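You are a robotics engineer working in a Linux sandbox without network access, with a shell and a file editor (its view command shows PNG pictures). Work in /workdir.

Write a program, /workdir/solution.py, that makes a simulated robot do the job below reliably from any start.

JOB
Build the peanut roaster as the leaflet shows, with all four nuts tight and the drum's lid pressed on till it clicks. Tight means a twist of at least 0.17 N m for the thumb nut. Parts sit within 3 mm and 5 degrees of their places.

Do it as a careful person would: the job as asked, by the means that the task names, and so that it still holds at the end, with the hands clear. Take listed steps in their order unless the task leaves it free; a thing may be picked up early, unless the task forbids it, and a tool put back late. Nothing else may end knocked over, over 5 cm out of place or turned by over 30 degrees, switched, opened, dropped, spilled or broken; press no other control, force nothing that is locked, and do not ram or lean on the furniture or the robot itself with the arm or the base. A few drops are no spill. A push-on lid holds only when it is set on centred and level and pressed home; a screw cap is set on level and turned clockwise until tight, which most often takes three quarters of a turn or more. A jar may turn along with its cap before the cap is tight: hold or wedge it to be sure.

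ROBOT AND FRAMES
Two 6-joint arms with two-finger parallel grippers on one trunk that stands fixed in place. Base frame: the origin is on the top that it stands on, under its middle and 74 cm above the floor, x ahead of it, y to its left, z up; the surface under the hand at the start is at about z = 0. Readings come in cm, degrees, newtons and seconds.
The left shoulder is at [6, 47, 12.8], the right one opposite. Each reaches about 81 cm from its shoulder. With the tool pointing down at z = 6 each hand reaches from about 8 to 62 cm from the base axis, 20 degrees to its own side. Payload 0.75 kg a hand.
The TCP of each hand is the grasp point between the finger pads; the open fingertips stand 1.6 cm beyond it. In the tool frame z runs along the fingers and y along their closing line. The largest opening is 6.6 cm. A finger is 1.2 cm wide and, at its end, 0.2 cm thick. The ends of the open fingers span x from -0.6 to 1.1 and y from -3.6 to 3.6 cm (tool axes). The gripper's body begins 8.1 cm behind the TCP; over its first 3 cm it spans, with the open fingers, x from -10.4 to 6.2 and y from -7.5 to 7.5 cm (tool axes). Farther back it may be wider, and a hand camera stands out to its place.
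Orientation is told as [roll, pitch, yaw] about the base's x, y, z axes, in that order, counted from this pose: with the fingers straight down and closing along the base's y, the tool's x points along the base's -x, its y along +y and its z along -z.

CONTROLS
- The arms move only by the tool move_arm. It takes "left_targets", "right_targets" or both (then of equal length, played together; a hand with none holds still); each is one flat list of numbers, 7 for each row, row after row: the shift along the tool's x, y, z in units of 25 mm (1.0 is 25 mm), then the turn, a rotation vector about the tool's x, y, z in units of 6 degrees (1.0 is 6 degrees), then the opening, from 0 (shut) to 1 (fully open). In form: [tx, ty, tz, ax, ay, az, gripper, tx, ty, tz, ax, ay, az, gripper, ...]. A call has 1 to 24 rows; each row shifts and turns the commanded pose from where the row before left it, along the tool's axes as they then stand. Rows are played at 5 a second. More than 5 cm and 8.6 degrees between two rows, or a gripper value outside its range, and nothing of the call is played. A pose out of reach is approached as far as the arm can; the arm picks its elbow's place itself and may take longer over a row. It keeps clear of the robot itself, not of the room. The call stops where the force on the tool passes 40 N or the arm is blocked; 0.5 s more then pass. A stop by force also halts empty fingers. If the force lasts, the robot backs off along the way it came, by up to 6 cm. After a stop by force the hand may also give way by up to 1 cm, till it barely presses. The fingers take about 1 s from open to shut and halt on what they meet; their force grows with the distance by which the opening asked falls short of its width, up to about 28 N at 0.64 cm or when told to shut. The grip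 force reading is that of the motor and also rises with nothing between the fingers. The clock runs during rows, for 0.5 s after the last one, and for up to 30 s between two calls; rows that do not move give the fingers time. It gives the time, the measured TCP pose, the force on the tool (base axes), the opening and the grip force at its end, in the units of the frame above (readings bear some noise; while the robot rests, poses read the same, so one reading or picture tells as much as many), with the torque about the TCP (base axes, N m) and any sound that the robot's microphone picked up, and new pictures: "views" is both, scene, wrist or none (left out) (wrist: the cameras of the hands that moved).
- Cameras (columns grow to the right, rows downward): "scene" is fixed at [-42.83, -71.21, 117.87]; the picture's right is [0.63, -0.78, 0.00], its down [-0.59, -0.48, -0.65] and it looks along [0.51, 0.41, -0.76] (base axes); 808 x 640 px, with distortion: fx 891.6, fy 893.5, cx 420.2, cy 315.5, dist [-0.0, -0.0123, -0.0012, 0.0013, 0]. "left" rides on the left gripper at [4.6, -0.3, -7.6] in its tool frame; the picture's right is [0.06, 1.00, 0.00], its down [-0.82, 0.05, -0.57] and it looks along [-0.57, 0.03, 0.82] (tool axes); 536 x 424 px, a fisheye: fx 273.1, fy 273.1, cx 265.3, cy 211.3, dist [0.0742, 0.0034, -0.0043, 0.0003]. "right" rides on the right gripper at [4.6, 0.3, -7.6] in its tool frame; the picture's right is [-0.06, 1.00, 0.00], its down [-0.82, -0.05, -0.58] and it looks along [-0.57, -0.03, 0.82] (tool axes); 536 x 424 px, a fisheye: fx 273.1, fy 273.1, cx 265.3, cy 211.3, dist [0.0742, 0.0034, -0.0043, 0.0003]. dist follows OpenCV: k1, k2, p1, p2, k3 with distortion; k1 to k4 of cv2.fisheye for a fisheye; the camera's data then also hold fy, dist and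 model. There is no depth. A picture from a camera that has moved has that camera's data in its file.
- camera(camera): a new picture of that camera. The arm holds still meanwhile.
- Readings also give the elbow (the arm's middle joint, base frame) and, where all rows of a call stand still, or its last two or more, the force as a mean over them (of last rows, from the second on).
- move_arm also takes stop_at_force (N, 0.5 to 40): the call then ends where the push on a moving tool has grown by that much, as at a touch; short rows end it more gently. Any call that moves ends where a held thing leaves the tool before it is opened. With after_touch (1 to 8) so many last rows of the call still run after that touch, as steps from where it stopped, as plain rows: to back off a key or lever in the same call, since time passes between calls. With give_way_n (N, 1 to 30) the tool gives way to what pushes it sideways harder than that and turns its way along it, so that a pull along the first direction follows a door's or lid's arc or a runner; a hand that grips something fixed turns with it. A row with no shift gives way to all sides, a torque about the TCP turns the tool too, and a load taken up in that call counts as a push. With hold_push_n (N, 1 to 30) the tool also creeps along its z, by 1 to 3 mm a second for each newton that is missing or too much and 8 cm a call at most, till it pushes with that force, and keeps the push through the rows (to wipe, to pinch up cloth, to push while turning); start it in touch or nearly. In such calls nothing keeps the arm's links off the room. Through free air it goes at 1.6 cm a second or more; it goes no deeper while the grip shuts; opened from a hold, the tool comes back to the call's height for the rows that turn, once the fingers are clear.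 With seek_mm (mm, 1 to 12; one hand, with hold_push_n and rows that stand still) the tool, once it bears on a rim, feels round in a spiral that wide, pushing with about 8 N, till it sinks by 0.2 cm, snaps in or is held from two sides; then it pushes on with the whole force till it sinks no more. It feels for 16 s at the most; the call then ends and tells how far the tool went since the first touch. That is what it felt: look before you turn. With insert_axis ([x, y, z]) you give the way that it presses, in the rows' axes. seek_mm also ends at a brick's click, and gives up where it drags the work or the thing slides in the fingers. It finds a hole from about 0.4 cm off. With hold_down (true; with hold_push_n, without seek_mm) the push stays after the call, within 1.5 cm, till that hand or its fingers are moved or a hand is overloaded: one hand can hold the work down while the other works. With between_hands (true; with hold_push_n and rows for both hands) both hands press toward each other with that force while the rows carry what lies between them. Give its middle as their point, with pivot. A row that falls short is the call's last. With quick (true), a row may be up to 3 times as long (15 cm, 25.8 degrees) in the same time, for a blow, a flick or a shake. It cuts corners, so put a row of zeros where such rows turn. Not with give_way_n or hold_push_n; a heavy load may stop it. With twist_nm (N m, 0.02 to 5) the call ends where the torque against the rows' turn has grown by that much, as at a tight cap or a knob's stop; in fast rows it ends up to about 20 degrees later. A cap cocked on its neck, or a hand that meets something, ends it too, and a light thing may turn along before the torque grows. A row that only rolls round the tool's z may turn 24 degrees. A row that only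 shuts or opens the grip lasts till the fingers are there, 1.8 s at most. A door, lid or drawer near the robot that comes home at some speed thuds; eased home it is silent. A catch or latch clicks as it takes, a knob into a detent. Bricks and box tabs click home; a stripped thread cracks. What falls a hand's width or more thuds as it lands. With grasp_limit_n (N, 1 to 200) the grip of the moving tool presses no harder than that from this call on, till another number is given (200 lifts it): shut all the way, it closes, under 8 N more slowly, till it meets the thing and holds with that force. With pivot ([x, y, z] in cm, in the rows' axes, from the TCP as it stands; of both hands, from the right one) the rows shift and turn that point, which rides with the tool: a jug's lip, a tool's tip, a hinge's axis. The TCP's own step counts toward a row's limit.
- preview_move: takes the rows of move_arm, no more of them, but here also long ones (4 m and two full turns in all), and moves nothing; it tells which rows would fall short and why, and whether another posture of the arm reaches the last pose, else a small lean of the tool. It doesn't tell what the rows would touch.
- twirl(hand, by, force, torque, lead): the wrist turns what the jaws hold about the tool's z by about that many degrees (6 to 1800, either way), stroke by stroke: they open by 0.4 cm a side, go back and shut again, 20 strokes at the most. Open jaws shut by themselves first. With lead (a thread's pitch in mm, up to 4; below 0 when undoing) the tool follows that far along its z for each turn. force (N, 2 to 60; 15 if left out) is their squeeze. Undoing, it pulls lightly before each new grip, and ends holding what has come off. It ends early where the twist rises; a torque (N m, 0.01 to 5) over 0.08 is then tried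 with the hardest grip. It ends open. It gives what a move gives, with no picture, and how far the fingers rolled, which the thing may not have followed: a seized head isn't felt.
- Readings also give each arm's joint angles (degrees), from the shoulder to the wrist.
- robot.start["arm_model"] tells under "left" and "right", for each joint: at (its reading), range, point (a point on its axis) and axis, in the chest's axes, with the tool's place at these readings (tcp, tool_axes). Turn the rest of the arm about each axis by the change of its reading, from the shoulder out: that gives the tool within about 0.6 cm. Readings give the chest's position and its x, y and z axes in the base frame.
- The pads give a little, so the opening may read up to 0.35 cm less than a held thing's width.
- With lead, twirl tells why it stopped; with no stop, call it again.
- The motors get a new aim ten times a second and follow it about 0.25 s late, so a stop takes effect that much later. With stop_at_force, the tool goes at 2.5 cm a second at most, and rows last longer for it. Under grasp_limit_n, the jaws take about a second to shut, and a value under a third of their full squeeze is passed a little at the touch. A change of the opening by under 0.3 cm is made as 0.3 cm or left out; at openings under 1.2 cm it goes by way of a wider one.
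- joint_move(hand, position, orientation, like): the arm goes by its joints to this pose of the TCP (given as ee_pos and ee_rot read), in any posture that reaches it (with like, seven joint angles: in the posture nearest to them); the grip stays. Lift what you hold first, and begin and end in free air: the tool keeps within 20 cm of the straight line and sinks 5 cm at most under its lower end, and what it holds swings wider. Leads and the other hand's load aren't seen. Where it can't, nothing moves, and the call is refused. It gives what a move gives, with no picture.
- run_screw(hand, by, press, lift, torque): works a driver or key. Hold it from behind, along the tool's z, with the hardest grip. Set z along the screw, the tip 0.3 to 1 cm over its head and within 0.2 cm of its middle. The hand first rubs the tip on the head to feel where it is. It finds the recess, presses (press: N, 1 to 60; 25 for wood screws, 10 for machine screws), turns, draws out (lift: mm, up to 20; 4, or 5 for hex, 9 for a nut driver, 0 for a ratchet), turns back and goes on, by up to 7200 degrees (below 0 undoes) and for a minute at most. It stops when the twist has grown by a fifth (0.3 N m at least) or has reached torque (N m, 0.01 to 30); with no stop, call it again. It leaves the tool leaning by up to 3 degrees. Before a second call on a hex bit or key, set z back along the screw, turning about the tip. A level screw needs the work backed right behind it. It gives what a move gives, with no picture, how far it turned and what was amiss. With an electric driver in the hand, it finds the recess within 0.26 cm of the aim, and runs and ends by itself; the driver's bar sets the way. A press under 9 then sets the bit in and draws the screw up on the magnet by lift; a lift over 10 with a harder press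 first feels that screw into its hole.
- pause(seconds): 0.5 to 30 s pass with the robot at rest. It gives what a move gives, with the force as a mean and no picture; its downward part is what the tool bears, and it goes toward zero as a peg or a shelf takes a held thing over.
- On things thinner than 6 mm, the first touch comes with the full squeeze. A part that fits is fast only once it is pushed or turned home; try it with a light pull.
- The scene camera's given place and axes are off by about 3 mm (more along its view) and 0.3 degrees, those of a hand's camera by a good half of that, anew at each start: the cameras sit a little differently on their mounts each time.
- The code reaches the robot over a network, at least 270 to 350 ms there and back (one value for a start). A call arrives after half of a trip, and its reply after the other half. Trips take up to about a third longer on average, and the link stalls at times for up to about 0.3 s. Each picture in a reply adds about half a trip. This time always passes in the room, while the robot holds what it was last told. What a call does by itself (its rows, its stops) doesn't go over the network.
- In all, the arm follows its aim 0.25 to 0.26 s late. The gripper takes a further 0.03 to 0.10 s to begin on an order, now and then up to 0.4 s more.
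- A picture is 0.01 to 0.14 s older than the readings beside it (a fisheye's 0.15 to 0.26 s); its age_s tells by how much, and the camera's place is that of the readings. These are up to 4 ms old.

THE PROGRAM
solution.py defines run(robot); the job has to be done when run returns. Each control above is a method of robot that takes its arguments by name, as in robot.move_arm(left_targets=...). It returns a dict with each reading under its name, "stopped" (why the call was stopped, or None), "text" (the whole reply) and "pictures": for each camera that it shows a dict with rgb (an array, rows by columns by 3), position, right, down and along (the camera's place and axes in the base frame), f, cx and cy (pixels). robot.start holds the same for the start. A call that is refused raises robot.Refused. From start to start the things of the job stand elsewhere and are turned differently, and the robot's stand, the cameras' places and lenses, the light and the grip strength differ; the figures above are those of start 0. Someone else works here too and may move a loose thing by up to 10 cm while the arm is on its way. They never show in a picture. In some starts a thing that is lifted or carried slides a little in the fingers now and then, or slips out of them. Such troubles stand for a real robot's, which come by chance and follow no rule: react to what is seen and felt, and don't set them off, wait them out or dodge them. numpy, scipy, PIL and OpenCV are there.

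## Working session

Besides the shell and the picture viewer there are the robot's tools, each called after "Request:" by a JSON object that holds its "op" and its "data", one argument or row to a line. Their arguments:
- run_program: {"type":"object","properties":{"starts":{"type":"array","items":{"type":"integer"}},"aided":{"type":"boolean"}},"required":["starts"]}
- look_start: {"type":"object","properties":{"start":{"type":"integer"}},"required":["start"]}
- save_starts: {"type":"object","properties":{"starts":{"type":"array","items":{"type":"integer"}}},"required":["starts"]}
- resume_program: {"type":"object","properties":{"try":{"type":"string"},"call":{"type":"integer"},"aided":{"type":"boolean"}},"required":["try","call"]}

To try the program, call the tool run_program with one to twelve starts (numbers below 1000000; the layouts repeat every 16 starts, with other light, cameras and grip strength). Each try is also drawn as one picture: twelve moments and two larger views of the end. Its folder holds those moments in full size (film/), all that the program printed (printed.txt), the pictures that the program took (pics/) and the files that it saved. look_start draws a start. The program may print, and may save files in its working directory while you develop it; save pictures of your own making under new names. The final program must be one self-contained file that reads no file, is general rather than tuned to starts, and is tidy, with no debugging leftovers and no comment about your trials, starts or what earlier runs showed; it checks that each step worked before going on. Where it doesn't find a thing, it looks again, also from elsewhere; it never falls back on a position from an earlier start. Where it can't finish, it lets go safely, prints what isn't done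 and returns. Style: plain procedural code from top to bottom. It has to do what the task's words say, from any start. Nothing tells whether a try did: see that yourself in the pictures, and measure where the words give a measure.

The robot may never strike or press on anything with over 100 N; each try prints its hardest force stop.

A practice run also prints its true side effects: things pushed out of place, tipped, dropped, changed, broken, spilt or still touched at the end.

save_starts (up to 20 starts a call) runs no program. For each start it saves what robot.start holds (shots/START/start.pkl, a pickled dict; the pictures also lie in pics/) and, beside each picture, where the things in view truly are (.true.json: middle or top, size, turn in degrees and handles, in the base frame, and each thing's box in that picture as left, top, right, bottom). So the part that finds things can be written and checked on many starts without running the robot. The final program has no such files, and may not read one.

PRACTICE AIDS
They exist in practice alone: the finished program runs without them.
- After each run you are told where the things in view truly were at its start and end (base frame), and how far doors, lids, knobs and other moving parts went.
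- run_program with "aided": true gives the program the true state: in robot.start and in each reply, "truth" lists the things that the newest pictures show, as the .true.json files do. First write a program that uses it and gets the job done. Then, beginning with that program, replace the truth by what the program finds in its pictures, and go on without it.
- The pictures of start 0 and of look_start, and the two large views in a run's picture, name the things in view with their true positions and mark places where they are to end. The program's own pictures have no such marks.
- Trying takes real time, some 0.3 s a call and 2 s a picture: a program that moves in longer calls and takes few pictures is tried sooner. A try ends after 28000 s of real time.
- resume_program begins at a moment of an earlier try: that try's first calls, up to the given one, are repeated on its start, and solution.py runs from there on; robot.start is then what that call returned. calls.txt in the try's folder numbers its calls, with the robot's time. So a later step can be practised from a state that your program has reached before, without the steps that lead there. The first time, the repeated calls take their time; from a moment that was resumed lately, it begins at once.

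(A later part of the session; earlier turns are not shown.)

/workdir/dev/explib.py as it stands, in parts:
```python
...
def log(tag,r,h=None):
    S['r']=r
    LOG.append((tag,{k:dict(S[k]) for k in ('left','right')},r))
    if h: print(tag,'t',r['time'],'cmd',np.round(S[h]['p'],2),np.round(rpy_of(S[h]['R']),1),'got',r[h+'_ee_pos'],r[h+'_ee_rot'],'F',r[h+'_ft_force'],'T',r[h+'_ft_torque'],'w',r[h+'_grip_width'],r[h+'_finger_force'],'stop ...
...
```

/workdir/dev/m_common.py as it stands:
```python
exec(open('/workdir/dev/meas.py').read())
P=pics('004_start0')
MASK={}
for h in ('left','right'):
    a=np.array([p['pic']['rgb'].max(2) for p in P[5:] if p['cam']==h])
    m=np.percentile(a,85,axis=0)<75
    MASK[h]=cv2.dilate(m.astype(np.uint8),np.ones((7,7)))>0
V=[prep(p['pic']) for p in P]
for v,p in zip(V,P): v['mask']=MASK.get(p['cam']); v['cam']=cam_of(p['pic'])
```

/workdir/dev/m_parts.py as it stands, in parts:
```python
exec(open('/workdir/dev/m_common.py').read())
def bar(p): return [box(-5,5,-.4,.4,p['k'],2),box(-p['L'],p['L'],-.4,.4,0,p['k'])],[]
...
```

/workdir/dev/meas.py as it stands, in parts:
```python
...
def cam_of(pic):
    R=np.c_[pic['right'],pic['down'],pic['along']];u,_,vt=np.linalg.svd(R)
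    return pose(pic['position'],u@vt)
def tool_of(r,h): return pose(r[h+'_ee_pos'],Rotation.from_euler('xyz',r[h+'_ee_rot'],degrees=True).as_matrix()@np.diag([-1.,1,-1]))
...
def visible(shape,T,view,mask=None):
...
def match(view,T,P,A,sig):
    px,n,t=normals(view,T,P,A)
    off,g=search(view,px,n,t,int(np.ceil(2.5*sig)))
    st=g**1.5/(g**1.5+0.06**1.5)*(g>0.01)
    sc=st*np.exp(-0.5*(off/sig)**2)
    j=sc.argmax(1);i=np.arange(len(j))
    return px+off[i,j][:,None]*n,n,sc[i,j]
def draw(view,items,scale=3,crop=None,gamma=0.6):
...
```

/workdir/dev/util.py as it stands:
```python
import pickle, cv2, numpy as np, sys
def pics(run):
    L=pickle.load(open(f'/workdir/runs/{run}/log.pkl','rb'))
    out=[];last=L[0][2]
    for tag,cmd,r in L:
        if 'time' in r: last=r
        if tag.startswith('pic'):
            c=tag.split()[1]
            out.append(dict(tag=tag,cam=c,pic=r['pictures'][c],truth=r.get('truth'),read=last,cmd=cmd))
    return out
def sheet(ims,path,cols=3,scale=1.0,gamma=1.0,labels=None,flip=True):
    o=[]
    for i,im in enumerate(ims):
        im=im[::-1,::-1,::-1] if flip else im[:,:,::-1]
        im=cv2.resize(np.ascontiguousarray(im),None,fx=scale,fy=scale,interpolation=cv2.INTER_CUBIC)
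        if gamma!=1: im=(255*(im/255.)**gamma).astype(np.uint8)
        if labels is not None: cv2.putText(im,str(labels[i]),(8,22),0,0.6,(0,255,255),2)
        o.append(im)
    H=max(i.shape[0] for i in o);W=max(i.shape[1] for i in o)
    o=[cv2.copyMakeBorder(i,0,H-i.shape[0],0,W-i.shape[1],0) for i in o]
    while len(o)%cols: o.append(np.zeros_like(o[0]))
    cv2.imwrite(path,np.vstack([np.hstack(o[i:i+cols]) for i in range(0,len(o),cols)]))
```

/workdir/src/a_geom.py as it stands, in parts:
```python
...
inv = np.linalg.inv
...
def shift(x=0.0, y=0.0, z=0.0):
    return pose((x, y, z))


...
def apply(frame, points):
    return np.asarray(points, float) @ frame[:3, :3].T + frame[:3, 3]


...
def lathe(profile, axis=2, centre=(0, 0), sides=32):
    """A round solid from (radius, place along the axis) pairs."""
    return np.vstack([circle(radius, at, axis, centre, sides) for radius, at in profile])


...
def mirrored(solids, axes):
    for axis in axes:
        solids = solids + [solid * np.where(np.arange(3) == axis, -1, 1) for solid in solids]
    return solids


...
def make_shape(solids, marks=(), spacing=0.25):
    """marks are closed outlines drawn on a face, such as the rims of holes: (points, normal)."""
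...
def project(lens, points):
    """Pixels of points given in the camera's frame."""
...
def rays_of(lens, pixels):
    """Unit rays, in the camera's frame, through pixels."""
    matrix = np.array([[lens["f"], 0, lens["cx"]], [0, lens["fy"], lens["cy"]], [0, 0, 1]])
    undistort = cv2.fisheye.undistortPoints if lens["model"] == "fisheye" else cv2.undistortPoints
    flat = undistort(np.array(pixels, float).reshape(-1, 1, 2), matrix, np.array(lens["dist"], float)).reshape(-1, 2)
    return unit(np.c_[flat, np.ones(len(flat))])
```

View /workdir/viz/a.png

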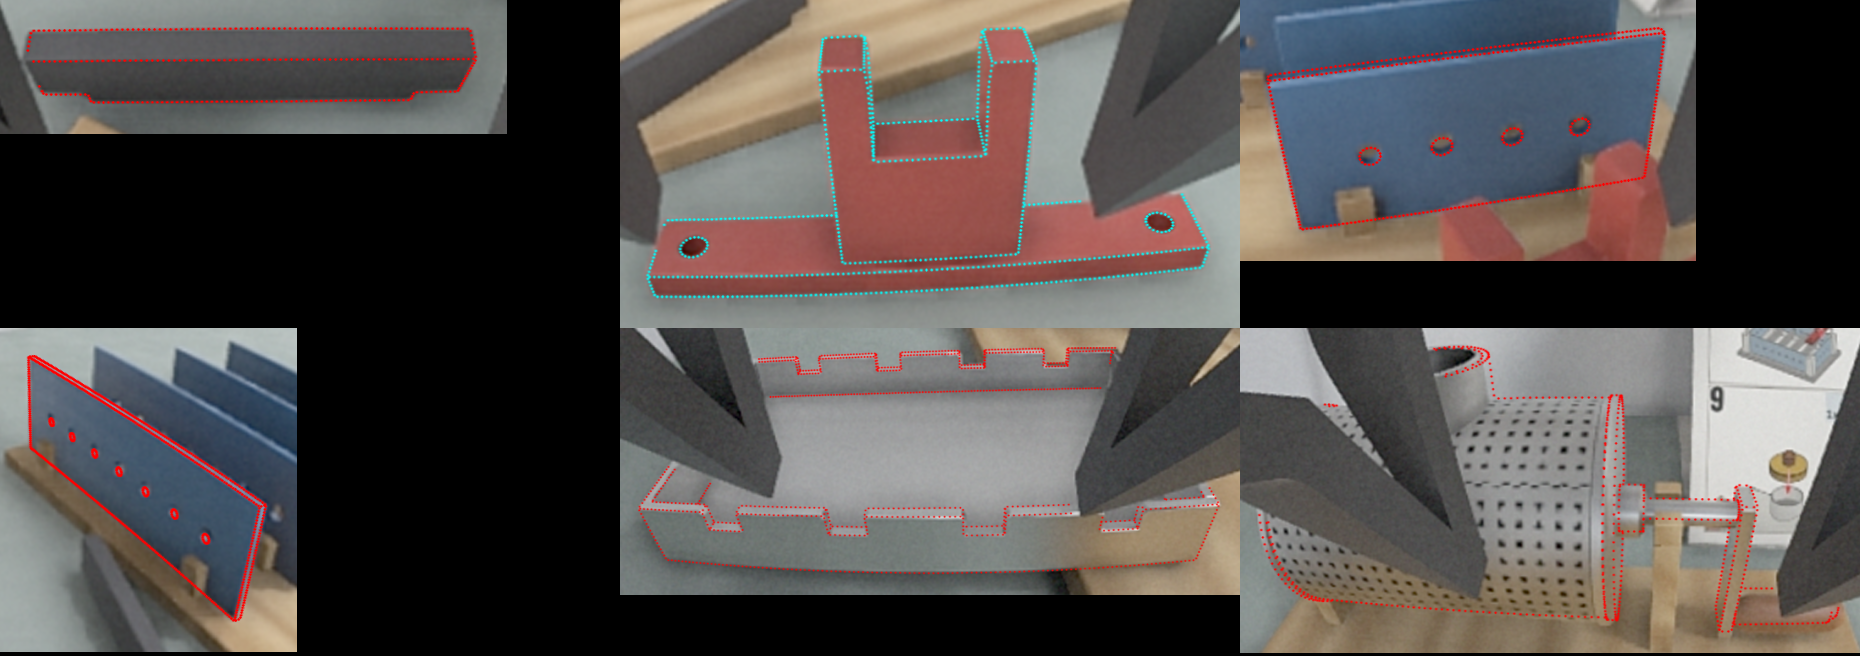

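```bash
cd /workdir
cat > dev/m_finger.py <<'EOF'
exec(open('/workdir/dev/m_common.py').read())
p=P[0];M=inv(tool_of(p['read'],'right'))@cam_of(p['pic'])
def tri(a,b):
    r=rays_of(p['pic'],[a,b])@M[:3,:3].T;o=[M[:3,3]-[0,3.3,0],M[:3,3]]
    A=sum(np.eye(3)-np.outer(x,x) for x in r);B=sum((np.eye(3)-np.outer(x,x))@c for x,c in zip(r,o))
    return np.round(np.linalg.solve(A,B),2)
for n,a,b in (('tip',(353.3,151),(263.3,154.4)),('knee',(464,211),(291.7,219.4)),('knuckle',(514,204),(301.7,216.7)),('root',(425,389),(295.6,408))): print(n,tri(a,b))
def build(p):
    g=p['gap']
    def inner(z): return p['s']*(1.6-z)
    blade=np.array([[p['tx'],0,1.6],[p['tx0'],0,1.6],[p['tx'],0.1,1.6],[p['tx0'],0.1,1.6],
        [p['kx'],inner(p['kz']),p['kz']],[p['kx'],p['ky'],p['kz']],[p['rx'],inner(p['rz']),p['rz']],[p['rx'],p['ry'],p['rz']]])
    return blade
ims=[]
for i in (2,3):
    im=(255*(P[i]['pic']['rgb']/255.)**0.55).astype(np.uint8)[130:424,230:536];im=cv2.resize(im,None,fx=2.6,fy=2.6,interpolation=cv2.INTER_CUBIC)
    for x in range(250,536,50): cv2.line(im,(int((x-230)*2.6),0),(int((x-230)*2.6),10),(255,0,0),1);cv2.putText(im,str(x),(int((x-230)*2.6),22),0,0.4,(255,0,0))
    for y in range(150,424,50): cv2.line(im,(0,int((y-130)*2.6)),(10,int((y-130)*2.6)),(255,0,0),1);cv2.putText(im,str(y),(12,int((y-130)*2.6)),0,0.4,(255,0,0))
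    ims.append(im)
sheet(ims,'viz/a.png',2,flip=False)
EOF
python3 dev/m_finger.py
```

```text
tip [ 0.78 -0.18  1.49]
knee [ 1.94  0.41 -4.01]
knuckle [ 2.71  0.46 -4.96]
root [-2.34  0.44 -5.75]
```

View /workdir/viz/a.png

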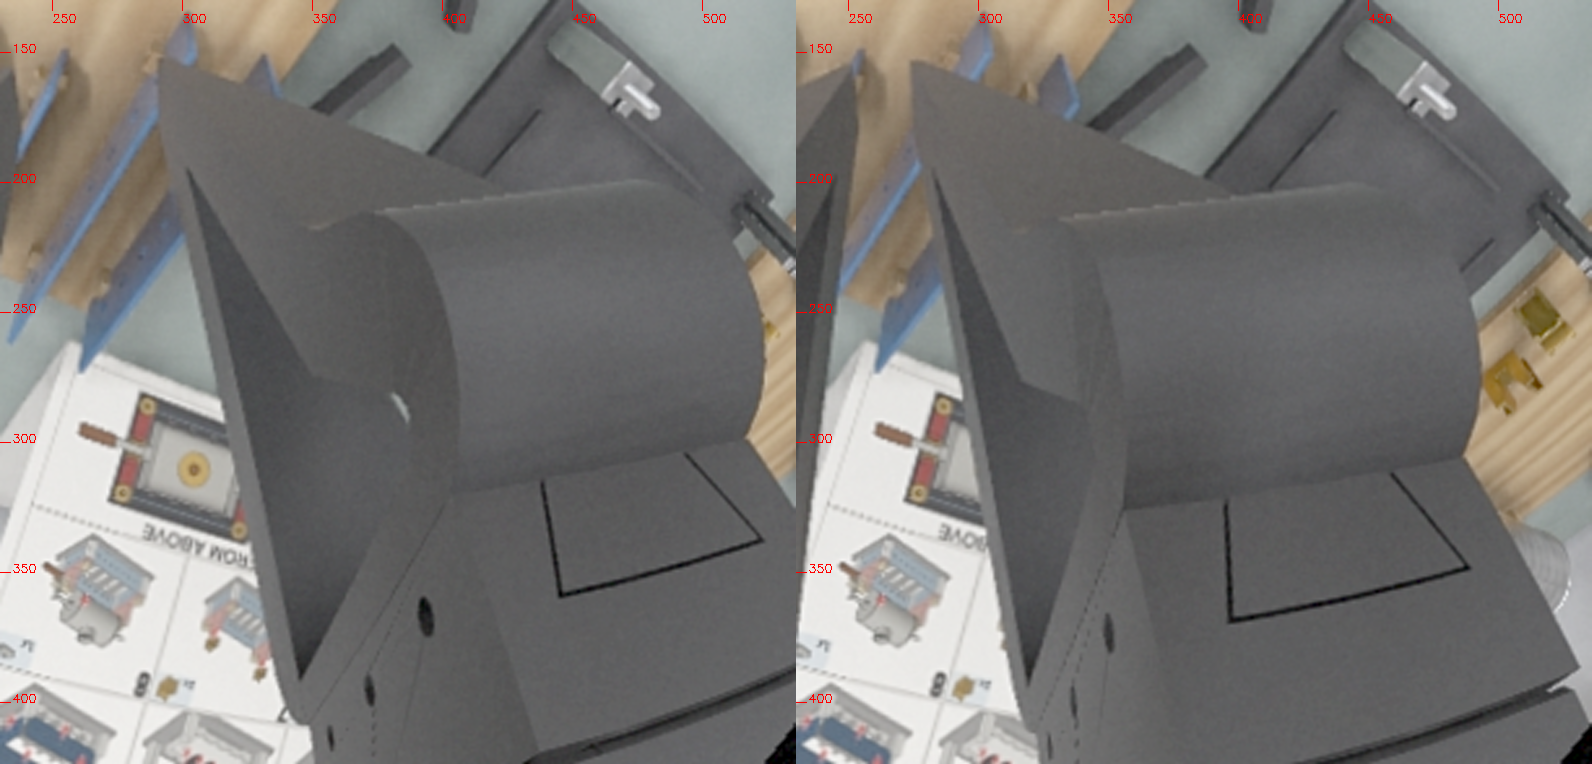

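```bash
cd /workdir; cat > dev/m_finger.py <<'EOF'
exec(open('/workdir/dev/m_common.py').read())
p=P[0];M=inv(tool_of(p['read'],'right'))@cam_of(p['pic'])
def finger(p):
    inner=lambda z:p['y0']+p['s']*(1.6-z)
    t=p['t']
    near=lambda z:p['tx']+p['nk']*(1.6-z)
    far=lambda z:p['tx0']-p['fk']*(1.6-z)
    outer=lambda z:p['y0']+t+p['ok']*(1.6-z)
    return np.array([[x(z),y(z),z] for z in (1.6,-4.0) for x in (near,far) for y in (inner,outer)])
par=dict(y0=-0.1,s=0.09,t=0.12,tx=0.65,tx0=-0.4,nk=0.22,fk=0.25,ok=0.42)
W=[P[i]['read']['right_grip_width'] for i in range(5)]
for i in range(5): V[i]['mask']=None
def shapes(p): return [mirrored([finger(p)+[0,w/2,0]],[1]) for w in W]
x=np.zeros(len(par)+3);keys=list(par)
def unpack(x): return {k:par[k]+d for k,d in zip(keys,x)},inv(shift(*x[-3:])@M)
for sig in (8,6,4,3,2,2,1.5,1,1):
    pp,T=unpack(x);data=[]
    for i,so in enumerate(shapes(pp)):
        sh=make_shape(so,[],0.1);idx=visible(sh,T,V[i]);idx=idx[sh['points'][idx,2]>-3.0]
        q,n,w=match(V[i],T,sh['points'][idx],sh['along'][idx],sig);data.append((sh['rows'][idx],q,n,np.sqrt(w)))
    def res(x):
        pp,T=unpack(x);out=[[30*x[-3],30*x[-1]],x*2]
        for i,so in enumerate(shapes(pp)):
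            rows,q,n,w=data[i];C=np.vstack(so);a,b=C[rows[:,0].astype(int)],C[rows[:,1].astype(int)]
            out.append(w*np.sum((project(V[i]['lens'],apply(T,a+rows[:,2:3]*(b-a)))-q)*n,1))
        return np.concatenate(out)
    r=least_squares(res,x,loss='cauchy',f_scale=sig/2);x=r.x
pp,T=unpack(x);print({k:round(float(v),3) for k,v in pp.items()},x[-3:],np.sqrt(np.mean(np.minimum(r.fun**2,1))))
ims=[]
for i in (0,2,4):
    f=finger(pp)
    knuckle=lathe([(0.85,0.4),(0.85,2.6)],1,(2.2,-5.45),24)
    root=np.array([[x,y,z] for x,z in ((-1.9,-4),(1.9,-4),(2.6,-6),(-2.45,-5.9),(-2.3,-8.1),(2.3,-8.1)) for y in (0.4,2.9)])
    sh=make_shape(mirrored([s+[0,W[i]/2,0] for s in (f,knuckle,root)],[1]),[],0.1)
    ims.append(draw(V[i],[(sh,T,(255,0,0))],1.25,(0,120,536,424),0.55))
sheet(ims,'viz/a.png',3,flip=False)
EOF
python3 dev/m_finger.py
```

```text
{'y0': -0.018, 's': 0.104, 't': 0.16, 'tx': 0.827, 'tx0': -0.172, 'nk': 0.181, 'fk': 0.374, 'ok': 0.464} [-0.00107639  0.19852082  0.16019626] 0.334584393198831
```

View /workdir/viz/a.png

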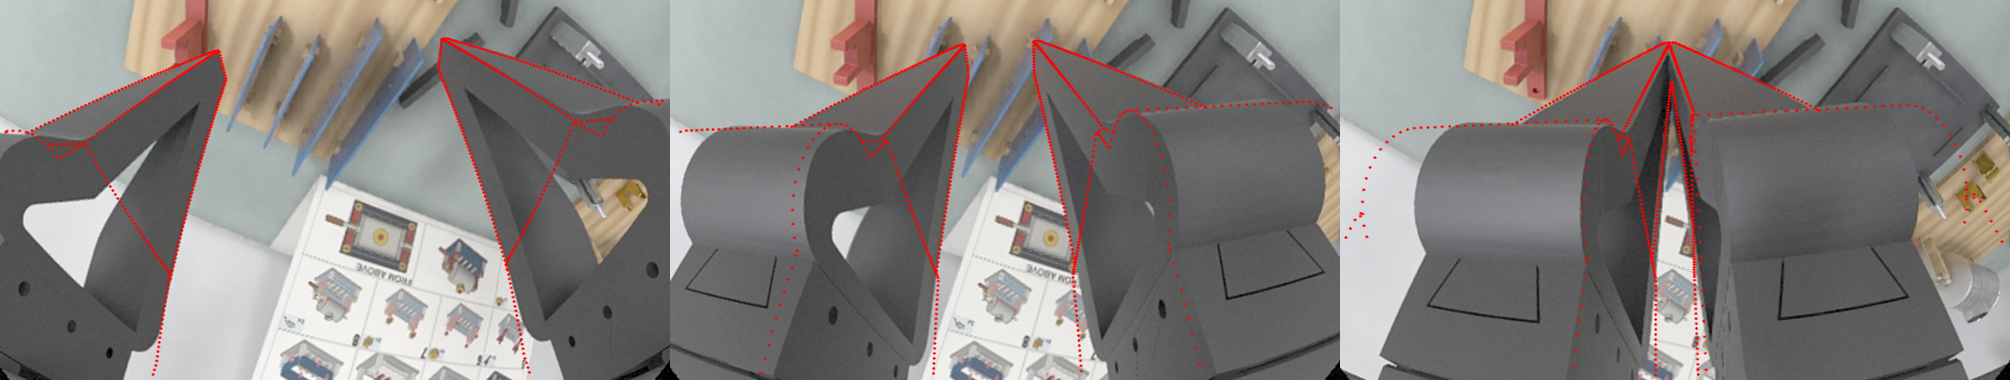

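```bash
cd /workdir; ls -la . src dev runs; cat src/a_geom.py
```

```text
.:
total 48
drwxr-xr-x  9 agent agent 4096 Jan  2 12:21 .
drwxr-xr-x 22 root  root  4096 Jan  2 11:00 ..
drwxr-xr-x  2 agent agent 4096 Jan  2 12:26 dev
drwxr-xr-x  2 agent agent 4096 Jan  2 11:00 pics
drwxr-xr-x  5 agent agent 4096 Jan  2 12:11 runs
drwxr-xr-x 18 agent agent 4096 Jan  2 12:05 shots
-rw-r--r--  1 agent agent 5687 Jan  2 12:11 solution.py
drwxr-xr-x  2 agent agent 4096 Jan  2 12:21 src
drwxr-xr-x  3 agent agent 4096 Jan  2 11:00 start0
drwxr-xr-x  2 agent agent 4096 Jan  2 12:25 viz

dev:
total 48
drwxr-xr-x 2 agent agent 4096 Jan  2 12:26 .
drwxr-xr-x 9 agent agent 4096 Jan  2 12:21 ..
-rw-r--r-- 1 agent agent 1001 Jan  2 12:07 e1.py
-rw-r--r-- 1 agent agent 2249 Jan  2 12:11 e2.py
-rw-r--r-- 1 agent agent 3438 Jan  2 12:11 explib.py
-rw-r--r-- 1 agent agent 1453 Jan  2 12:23 m_base.py
-rw-r--r-- 1 agent agent  372 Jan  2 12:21 m_common.py
-rw-r--r-- 1 agent agent 1994 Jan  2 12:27 m_finger.py
-rw-r--r-- 1 agent agent 3939 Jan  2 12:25 m_parts.py
-rw-r--r-- 1 agent agent 5615 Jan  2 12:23 meas.py
-rw-r--r-- 1 agent agent 1092 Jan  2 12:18 util.py

runs:
total 20
drwxr-xr-x 5 agent agent 4096 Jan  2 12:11 .
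drwxr-xr-x 9 agent agent 4096 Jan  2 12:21 ..
drwxr-xr-x 3 agent agent 4096 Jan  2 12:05 002_start1
drwxr-xr-x 4 agent agent 4096 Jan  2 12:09 003_start0
drwxr-xr-x 4 agent agent 4096 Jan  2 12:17 004_start0

src:
total 16
drwxr-xr-x 2 agent agent 4096 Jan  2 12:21 .
drwxr-xr-x 9 agent agent 4096 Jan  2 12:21 ..
-rw-r--r-- 1 agent agent 7531 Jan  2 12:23 a_geom.py
import cv2
import numpy as np
from scipy.optimize import least_squares
from scipy.spatial import ConvexHull
from scipy.spatial.transform import Rotation

# ---------------------------------------------------------------- poses
# Lengths are in cm, angles in degrees, poses are 4 x 4 matrices.

UP = np.array([0.0, 0.0, 1.0])
inv = np.linalg.inv
norm = np.linalg.norm


def pose(place=(0, 0, 0), turn=None):
    result = np.eye(4)
    result[:3, 3] = place
    if turn is not None:
        result[:3, :3] = turn
    return result


def shift(x=0.0, y=0.0, z=0.0):
    return pose((x, y, z))


def spin(x=0.0, y=0.0, z=0.0):
    """The turn by a rotation vector."""
    return pose(turn=cv2.Rodrigues(np.radians([x, y, z]))[0])


def step_pose(step):
    """The pose for six numbers: a shift and a rotation vector."""
    return pose(step[:3], cv2.Rodrigues(np.radians(step[3:6]))[0])


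def pose_step(frame):
    return np.r_[frame[:3, 3], Rotation.from_matrix(frame[:3, :3]).as_rotvec(degrees=True)]


def apply(frame, points):
    return np.asarray(points, float) @ frame[:3, :3].T + frame[:3, 3]


def unit(vectors):
    return vectors / np.maximum(norm(vectors, axis=-1, keepdims=True), 1e-9)


def heading(vector):
    return np.degrees(np.arctan2(vector[1], vector[0]))


def angle_between(a, b):
    return np.degrees(np.arccos(np.clip(unit(a) @ unit(b), -1, 1)))


def wrap(angle, period=360.0):
    return (angle + period / 2) % period - period / 2


# ---------------------------------------------------------------- shapes
# A shape is a union of convex solids, with sample points along its edges.


def box(x0, x1, y0, y1, z0, z1):
    return np.array([[x, y, z] for x in (x0, x1) for y in (y0, y1) for z in (z0, z1)], float)


def circle(radius, at, axis=2, centre=(0, 0), sides=32):
    angles = np.arange(sides) * 2 * np.pi / sides
    flat = np.c_[centre[0] + radius * np.cos(angles), centre[1] + radius * np.sin(angles)]
    return np.insert(flat, axis, at, axis=1)


def lathe(profile, axis=2, centre=(0, 0), sides=32):
    """A round solid from (radius, place along the axis) pairs."""
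    return np.vstack([circle(radius, at, axis, centre, sides) for radius, at in profile])


def extrude(outline, lo, hi, axis):
    flat = np.array(outline, float)
    return np.vstack([np.insert(flat, axis, at, axis=1) for at in (lo, hi)])


def rounded_slab(x, y, height, radius):
    """A slab of half sizes x and y whose level edges are rounded."""
    layers = []
    for angle in np.radians(np.arange(0, 91, 15)):
        inset, rise = radius * (1 - np.cos(angle)), radius * (1 - np.sin(angle))
        layers.append(box(inset - x, x - inset, inset - y, y - inset, rise, height - rise))
    return np.vstack(layers)


def mirrored(solids, axes):
    for axis in axes:
        solids = solids + [solid * np.where(np.arange(3) == axis, -1, 1) for solid in solids]
    return solids


def depth_outside(shape, points):
    """How far each point lies outside the shape (below 0: inside)."""
    beyond = points @ shape["planes"][:, :3].T + shape["planes"][:, 3]
    return np.maximum.reduceat(beyond, shape["firsts"], axis=1).min(axis=1)


def make_shape(solids, marks=(), spacing=0.25):
    """marks are closed outlines drawn on a face, such as the rims of holes: (points, normal)."""
    planes, firsts, edges, offset = [], [], [], 0
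    for points in solids:
        hull = ConvexHull(points)
        firsts.append(sum(map(len, planes)))
        planes.append(np.unique(np.round(hull.equations, 5) + 0.0, axis=0))
        for face, others in enumerate(hull.neighbors):
            for other in others[others > face]:
                one, two = hull.equations[face, :3], hull.equations[other, :3]
                if one @ two < 0.9995:
                    a, b = np.intersect1d(hull.simplices[face], hull.simplices[other])
                    edges.append((a + offset, b + offset, one, two, one @ two > 0.955))
        offset += len(points)
    for points, normal in marks:
        count = len(points)
        edges += [(offset + i, offset + (i + 1) % count, normal, normal, False) for i in range(count)]
        offset += count
    corners = np.vstack(list(solids) + [points for points, _ in marks])
    rows = []
    for a, b, one, two, smooth in edges:
        length = norm(corners[b] - corners[a])
        count = max(1, int(round(length / spacing)))
        rows += [(a, b, (i + 0.5) / count, *one, *two, smooth, length / count) for i in range(count)]
    rows = np.array(rows, float)
    a, b = corners[rows[:, 0].astype(int)], corners[rows[:, 1].astype(int)]
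    points, one, two = a + rows[:, 2:3] * (b - a), rows[:, 3:6], rows[:, 6:9]
    shape = {"planes": np.vstack(planes), "firsts": np.array(firsts), "corners": np.vstack(solids), "solids": solids}
    out, flush = np.zeros(len(points), bool), np.zeros(len(points), bool)
    for face, other in ((one, two), (two, one)):
        onward = unit(other - face * np.sum(face * other, axis=1, keepdims=True))
        bare = depth_outside(shape, points - 0.02 * onward + 0.005 * face) > 0
        under, over = (depth_outside(shape, points + 0.02 * onward + rise * face) < 0 for rise in (-0.002, 0.005))
        out |= bare
        flush |= bare & under & ~over & (norm(face - other, axis=1) > 0.31)
    keep = out & ~flush
    shape.update(points=points[keep], along=unit(b - a)[keep], one=one[keep], two=two[keep],
                 smooth=rows[keep, 9] > 0, length=rows[keep, 10], rows=rows[keep])
    return shape


def hidden_by(shape, points, eye, margin):
    """Which points the shape, grown by margin, hides from the eye (all in the shape's frame)."""
    planes = shape["planes"].astype(np.float32)
    start = points.astype(np.float32) @ planes[:, :3].T + (planes[:, 3] - np.float32(margin))
    end = (planes[:, :3] @ eye + planes[:, 3] - margin).astype(np.float32)
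    cross = start / np.where(np.abs(start - end) < 1e-6, np.float32(1e-6), start - end)
    enter = np.where(start > 0, np.where(end > 0, np.float32(2), cross), np.float32(0))
    leave = np.where((end > 0) & (start <= 0), cross, np.float32(1))
    firsts = shape["firsts"]
    return (np.maximum.reduceat(enter, firsts, axis=1) < np.minimum.reduceat(leave, firsts, axis=1)).any(axis=1)


def project(lens, points):
    """Pixels of points given in the camera's frame."""
    x, y, z = points[..., 0], points[..., 1], points[..., 2]
    k = lens["dist"]
    if lens["model"] == "fisheye":
        radius = np.maximum(np.hypot(x, y), 1e-9)
        theta = np.arctan2(radius, z)
        t2 = np.minimum(theta * theta, 2.0)
        scale = theta * (1 + t2 * (k[0] + t2 * (k[1] + t2 * (k[2] + t2 * k[3])))) / radius
        u, v = x * scale, y * scale
    else:
        z = np.maximum(z, 1e-3)
        x, y = x / z, y / z
        r2 = np.minimum(x * x + y * y, 1.0)
        scale = 1 + r2 * (k[0] + r2 * (k[1] + r2 * k[4]))
        u = x * scale + 2 * k[2] * x * y + k[3] * (r2 + 2 * x * x)
        v = y * scale + k[2] * (r2 + 2 * y * y) + 2 * k[3] * x * y
    return np.stack([lens["f"] * u + lens["cx"], lens["fy"] * v + lens["cy"]], axis=-1)


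def rays_of(lens, pixels):
    """Unit rays, in the camera's frame, through pixels."""
    matrix = np.array([[lens["f"], 0, lens["cx"]], [0, lens["fy"], lens["cy"]], [0, 0, 1]])
    undistort = cv2.fisheye.undistortPoints if lens["model"] == "fisheye" else cv2.undistortPoints
    flat = undistort(np.array(pixels, float).reshape(-1, 1, 2), matrix, np.array(lens["dist"], float)).reshape(-1, 2)
    return unit(np.c_[flat, np.ones(len(flat))])
```

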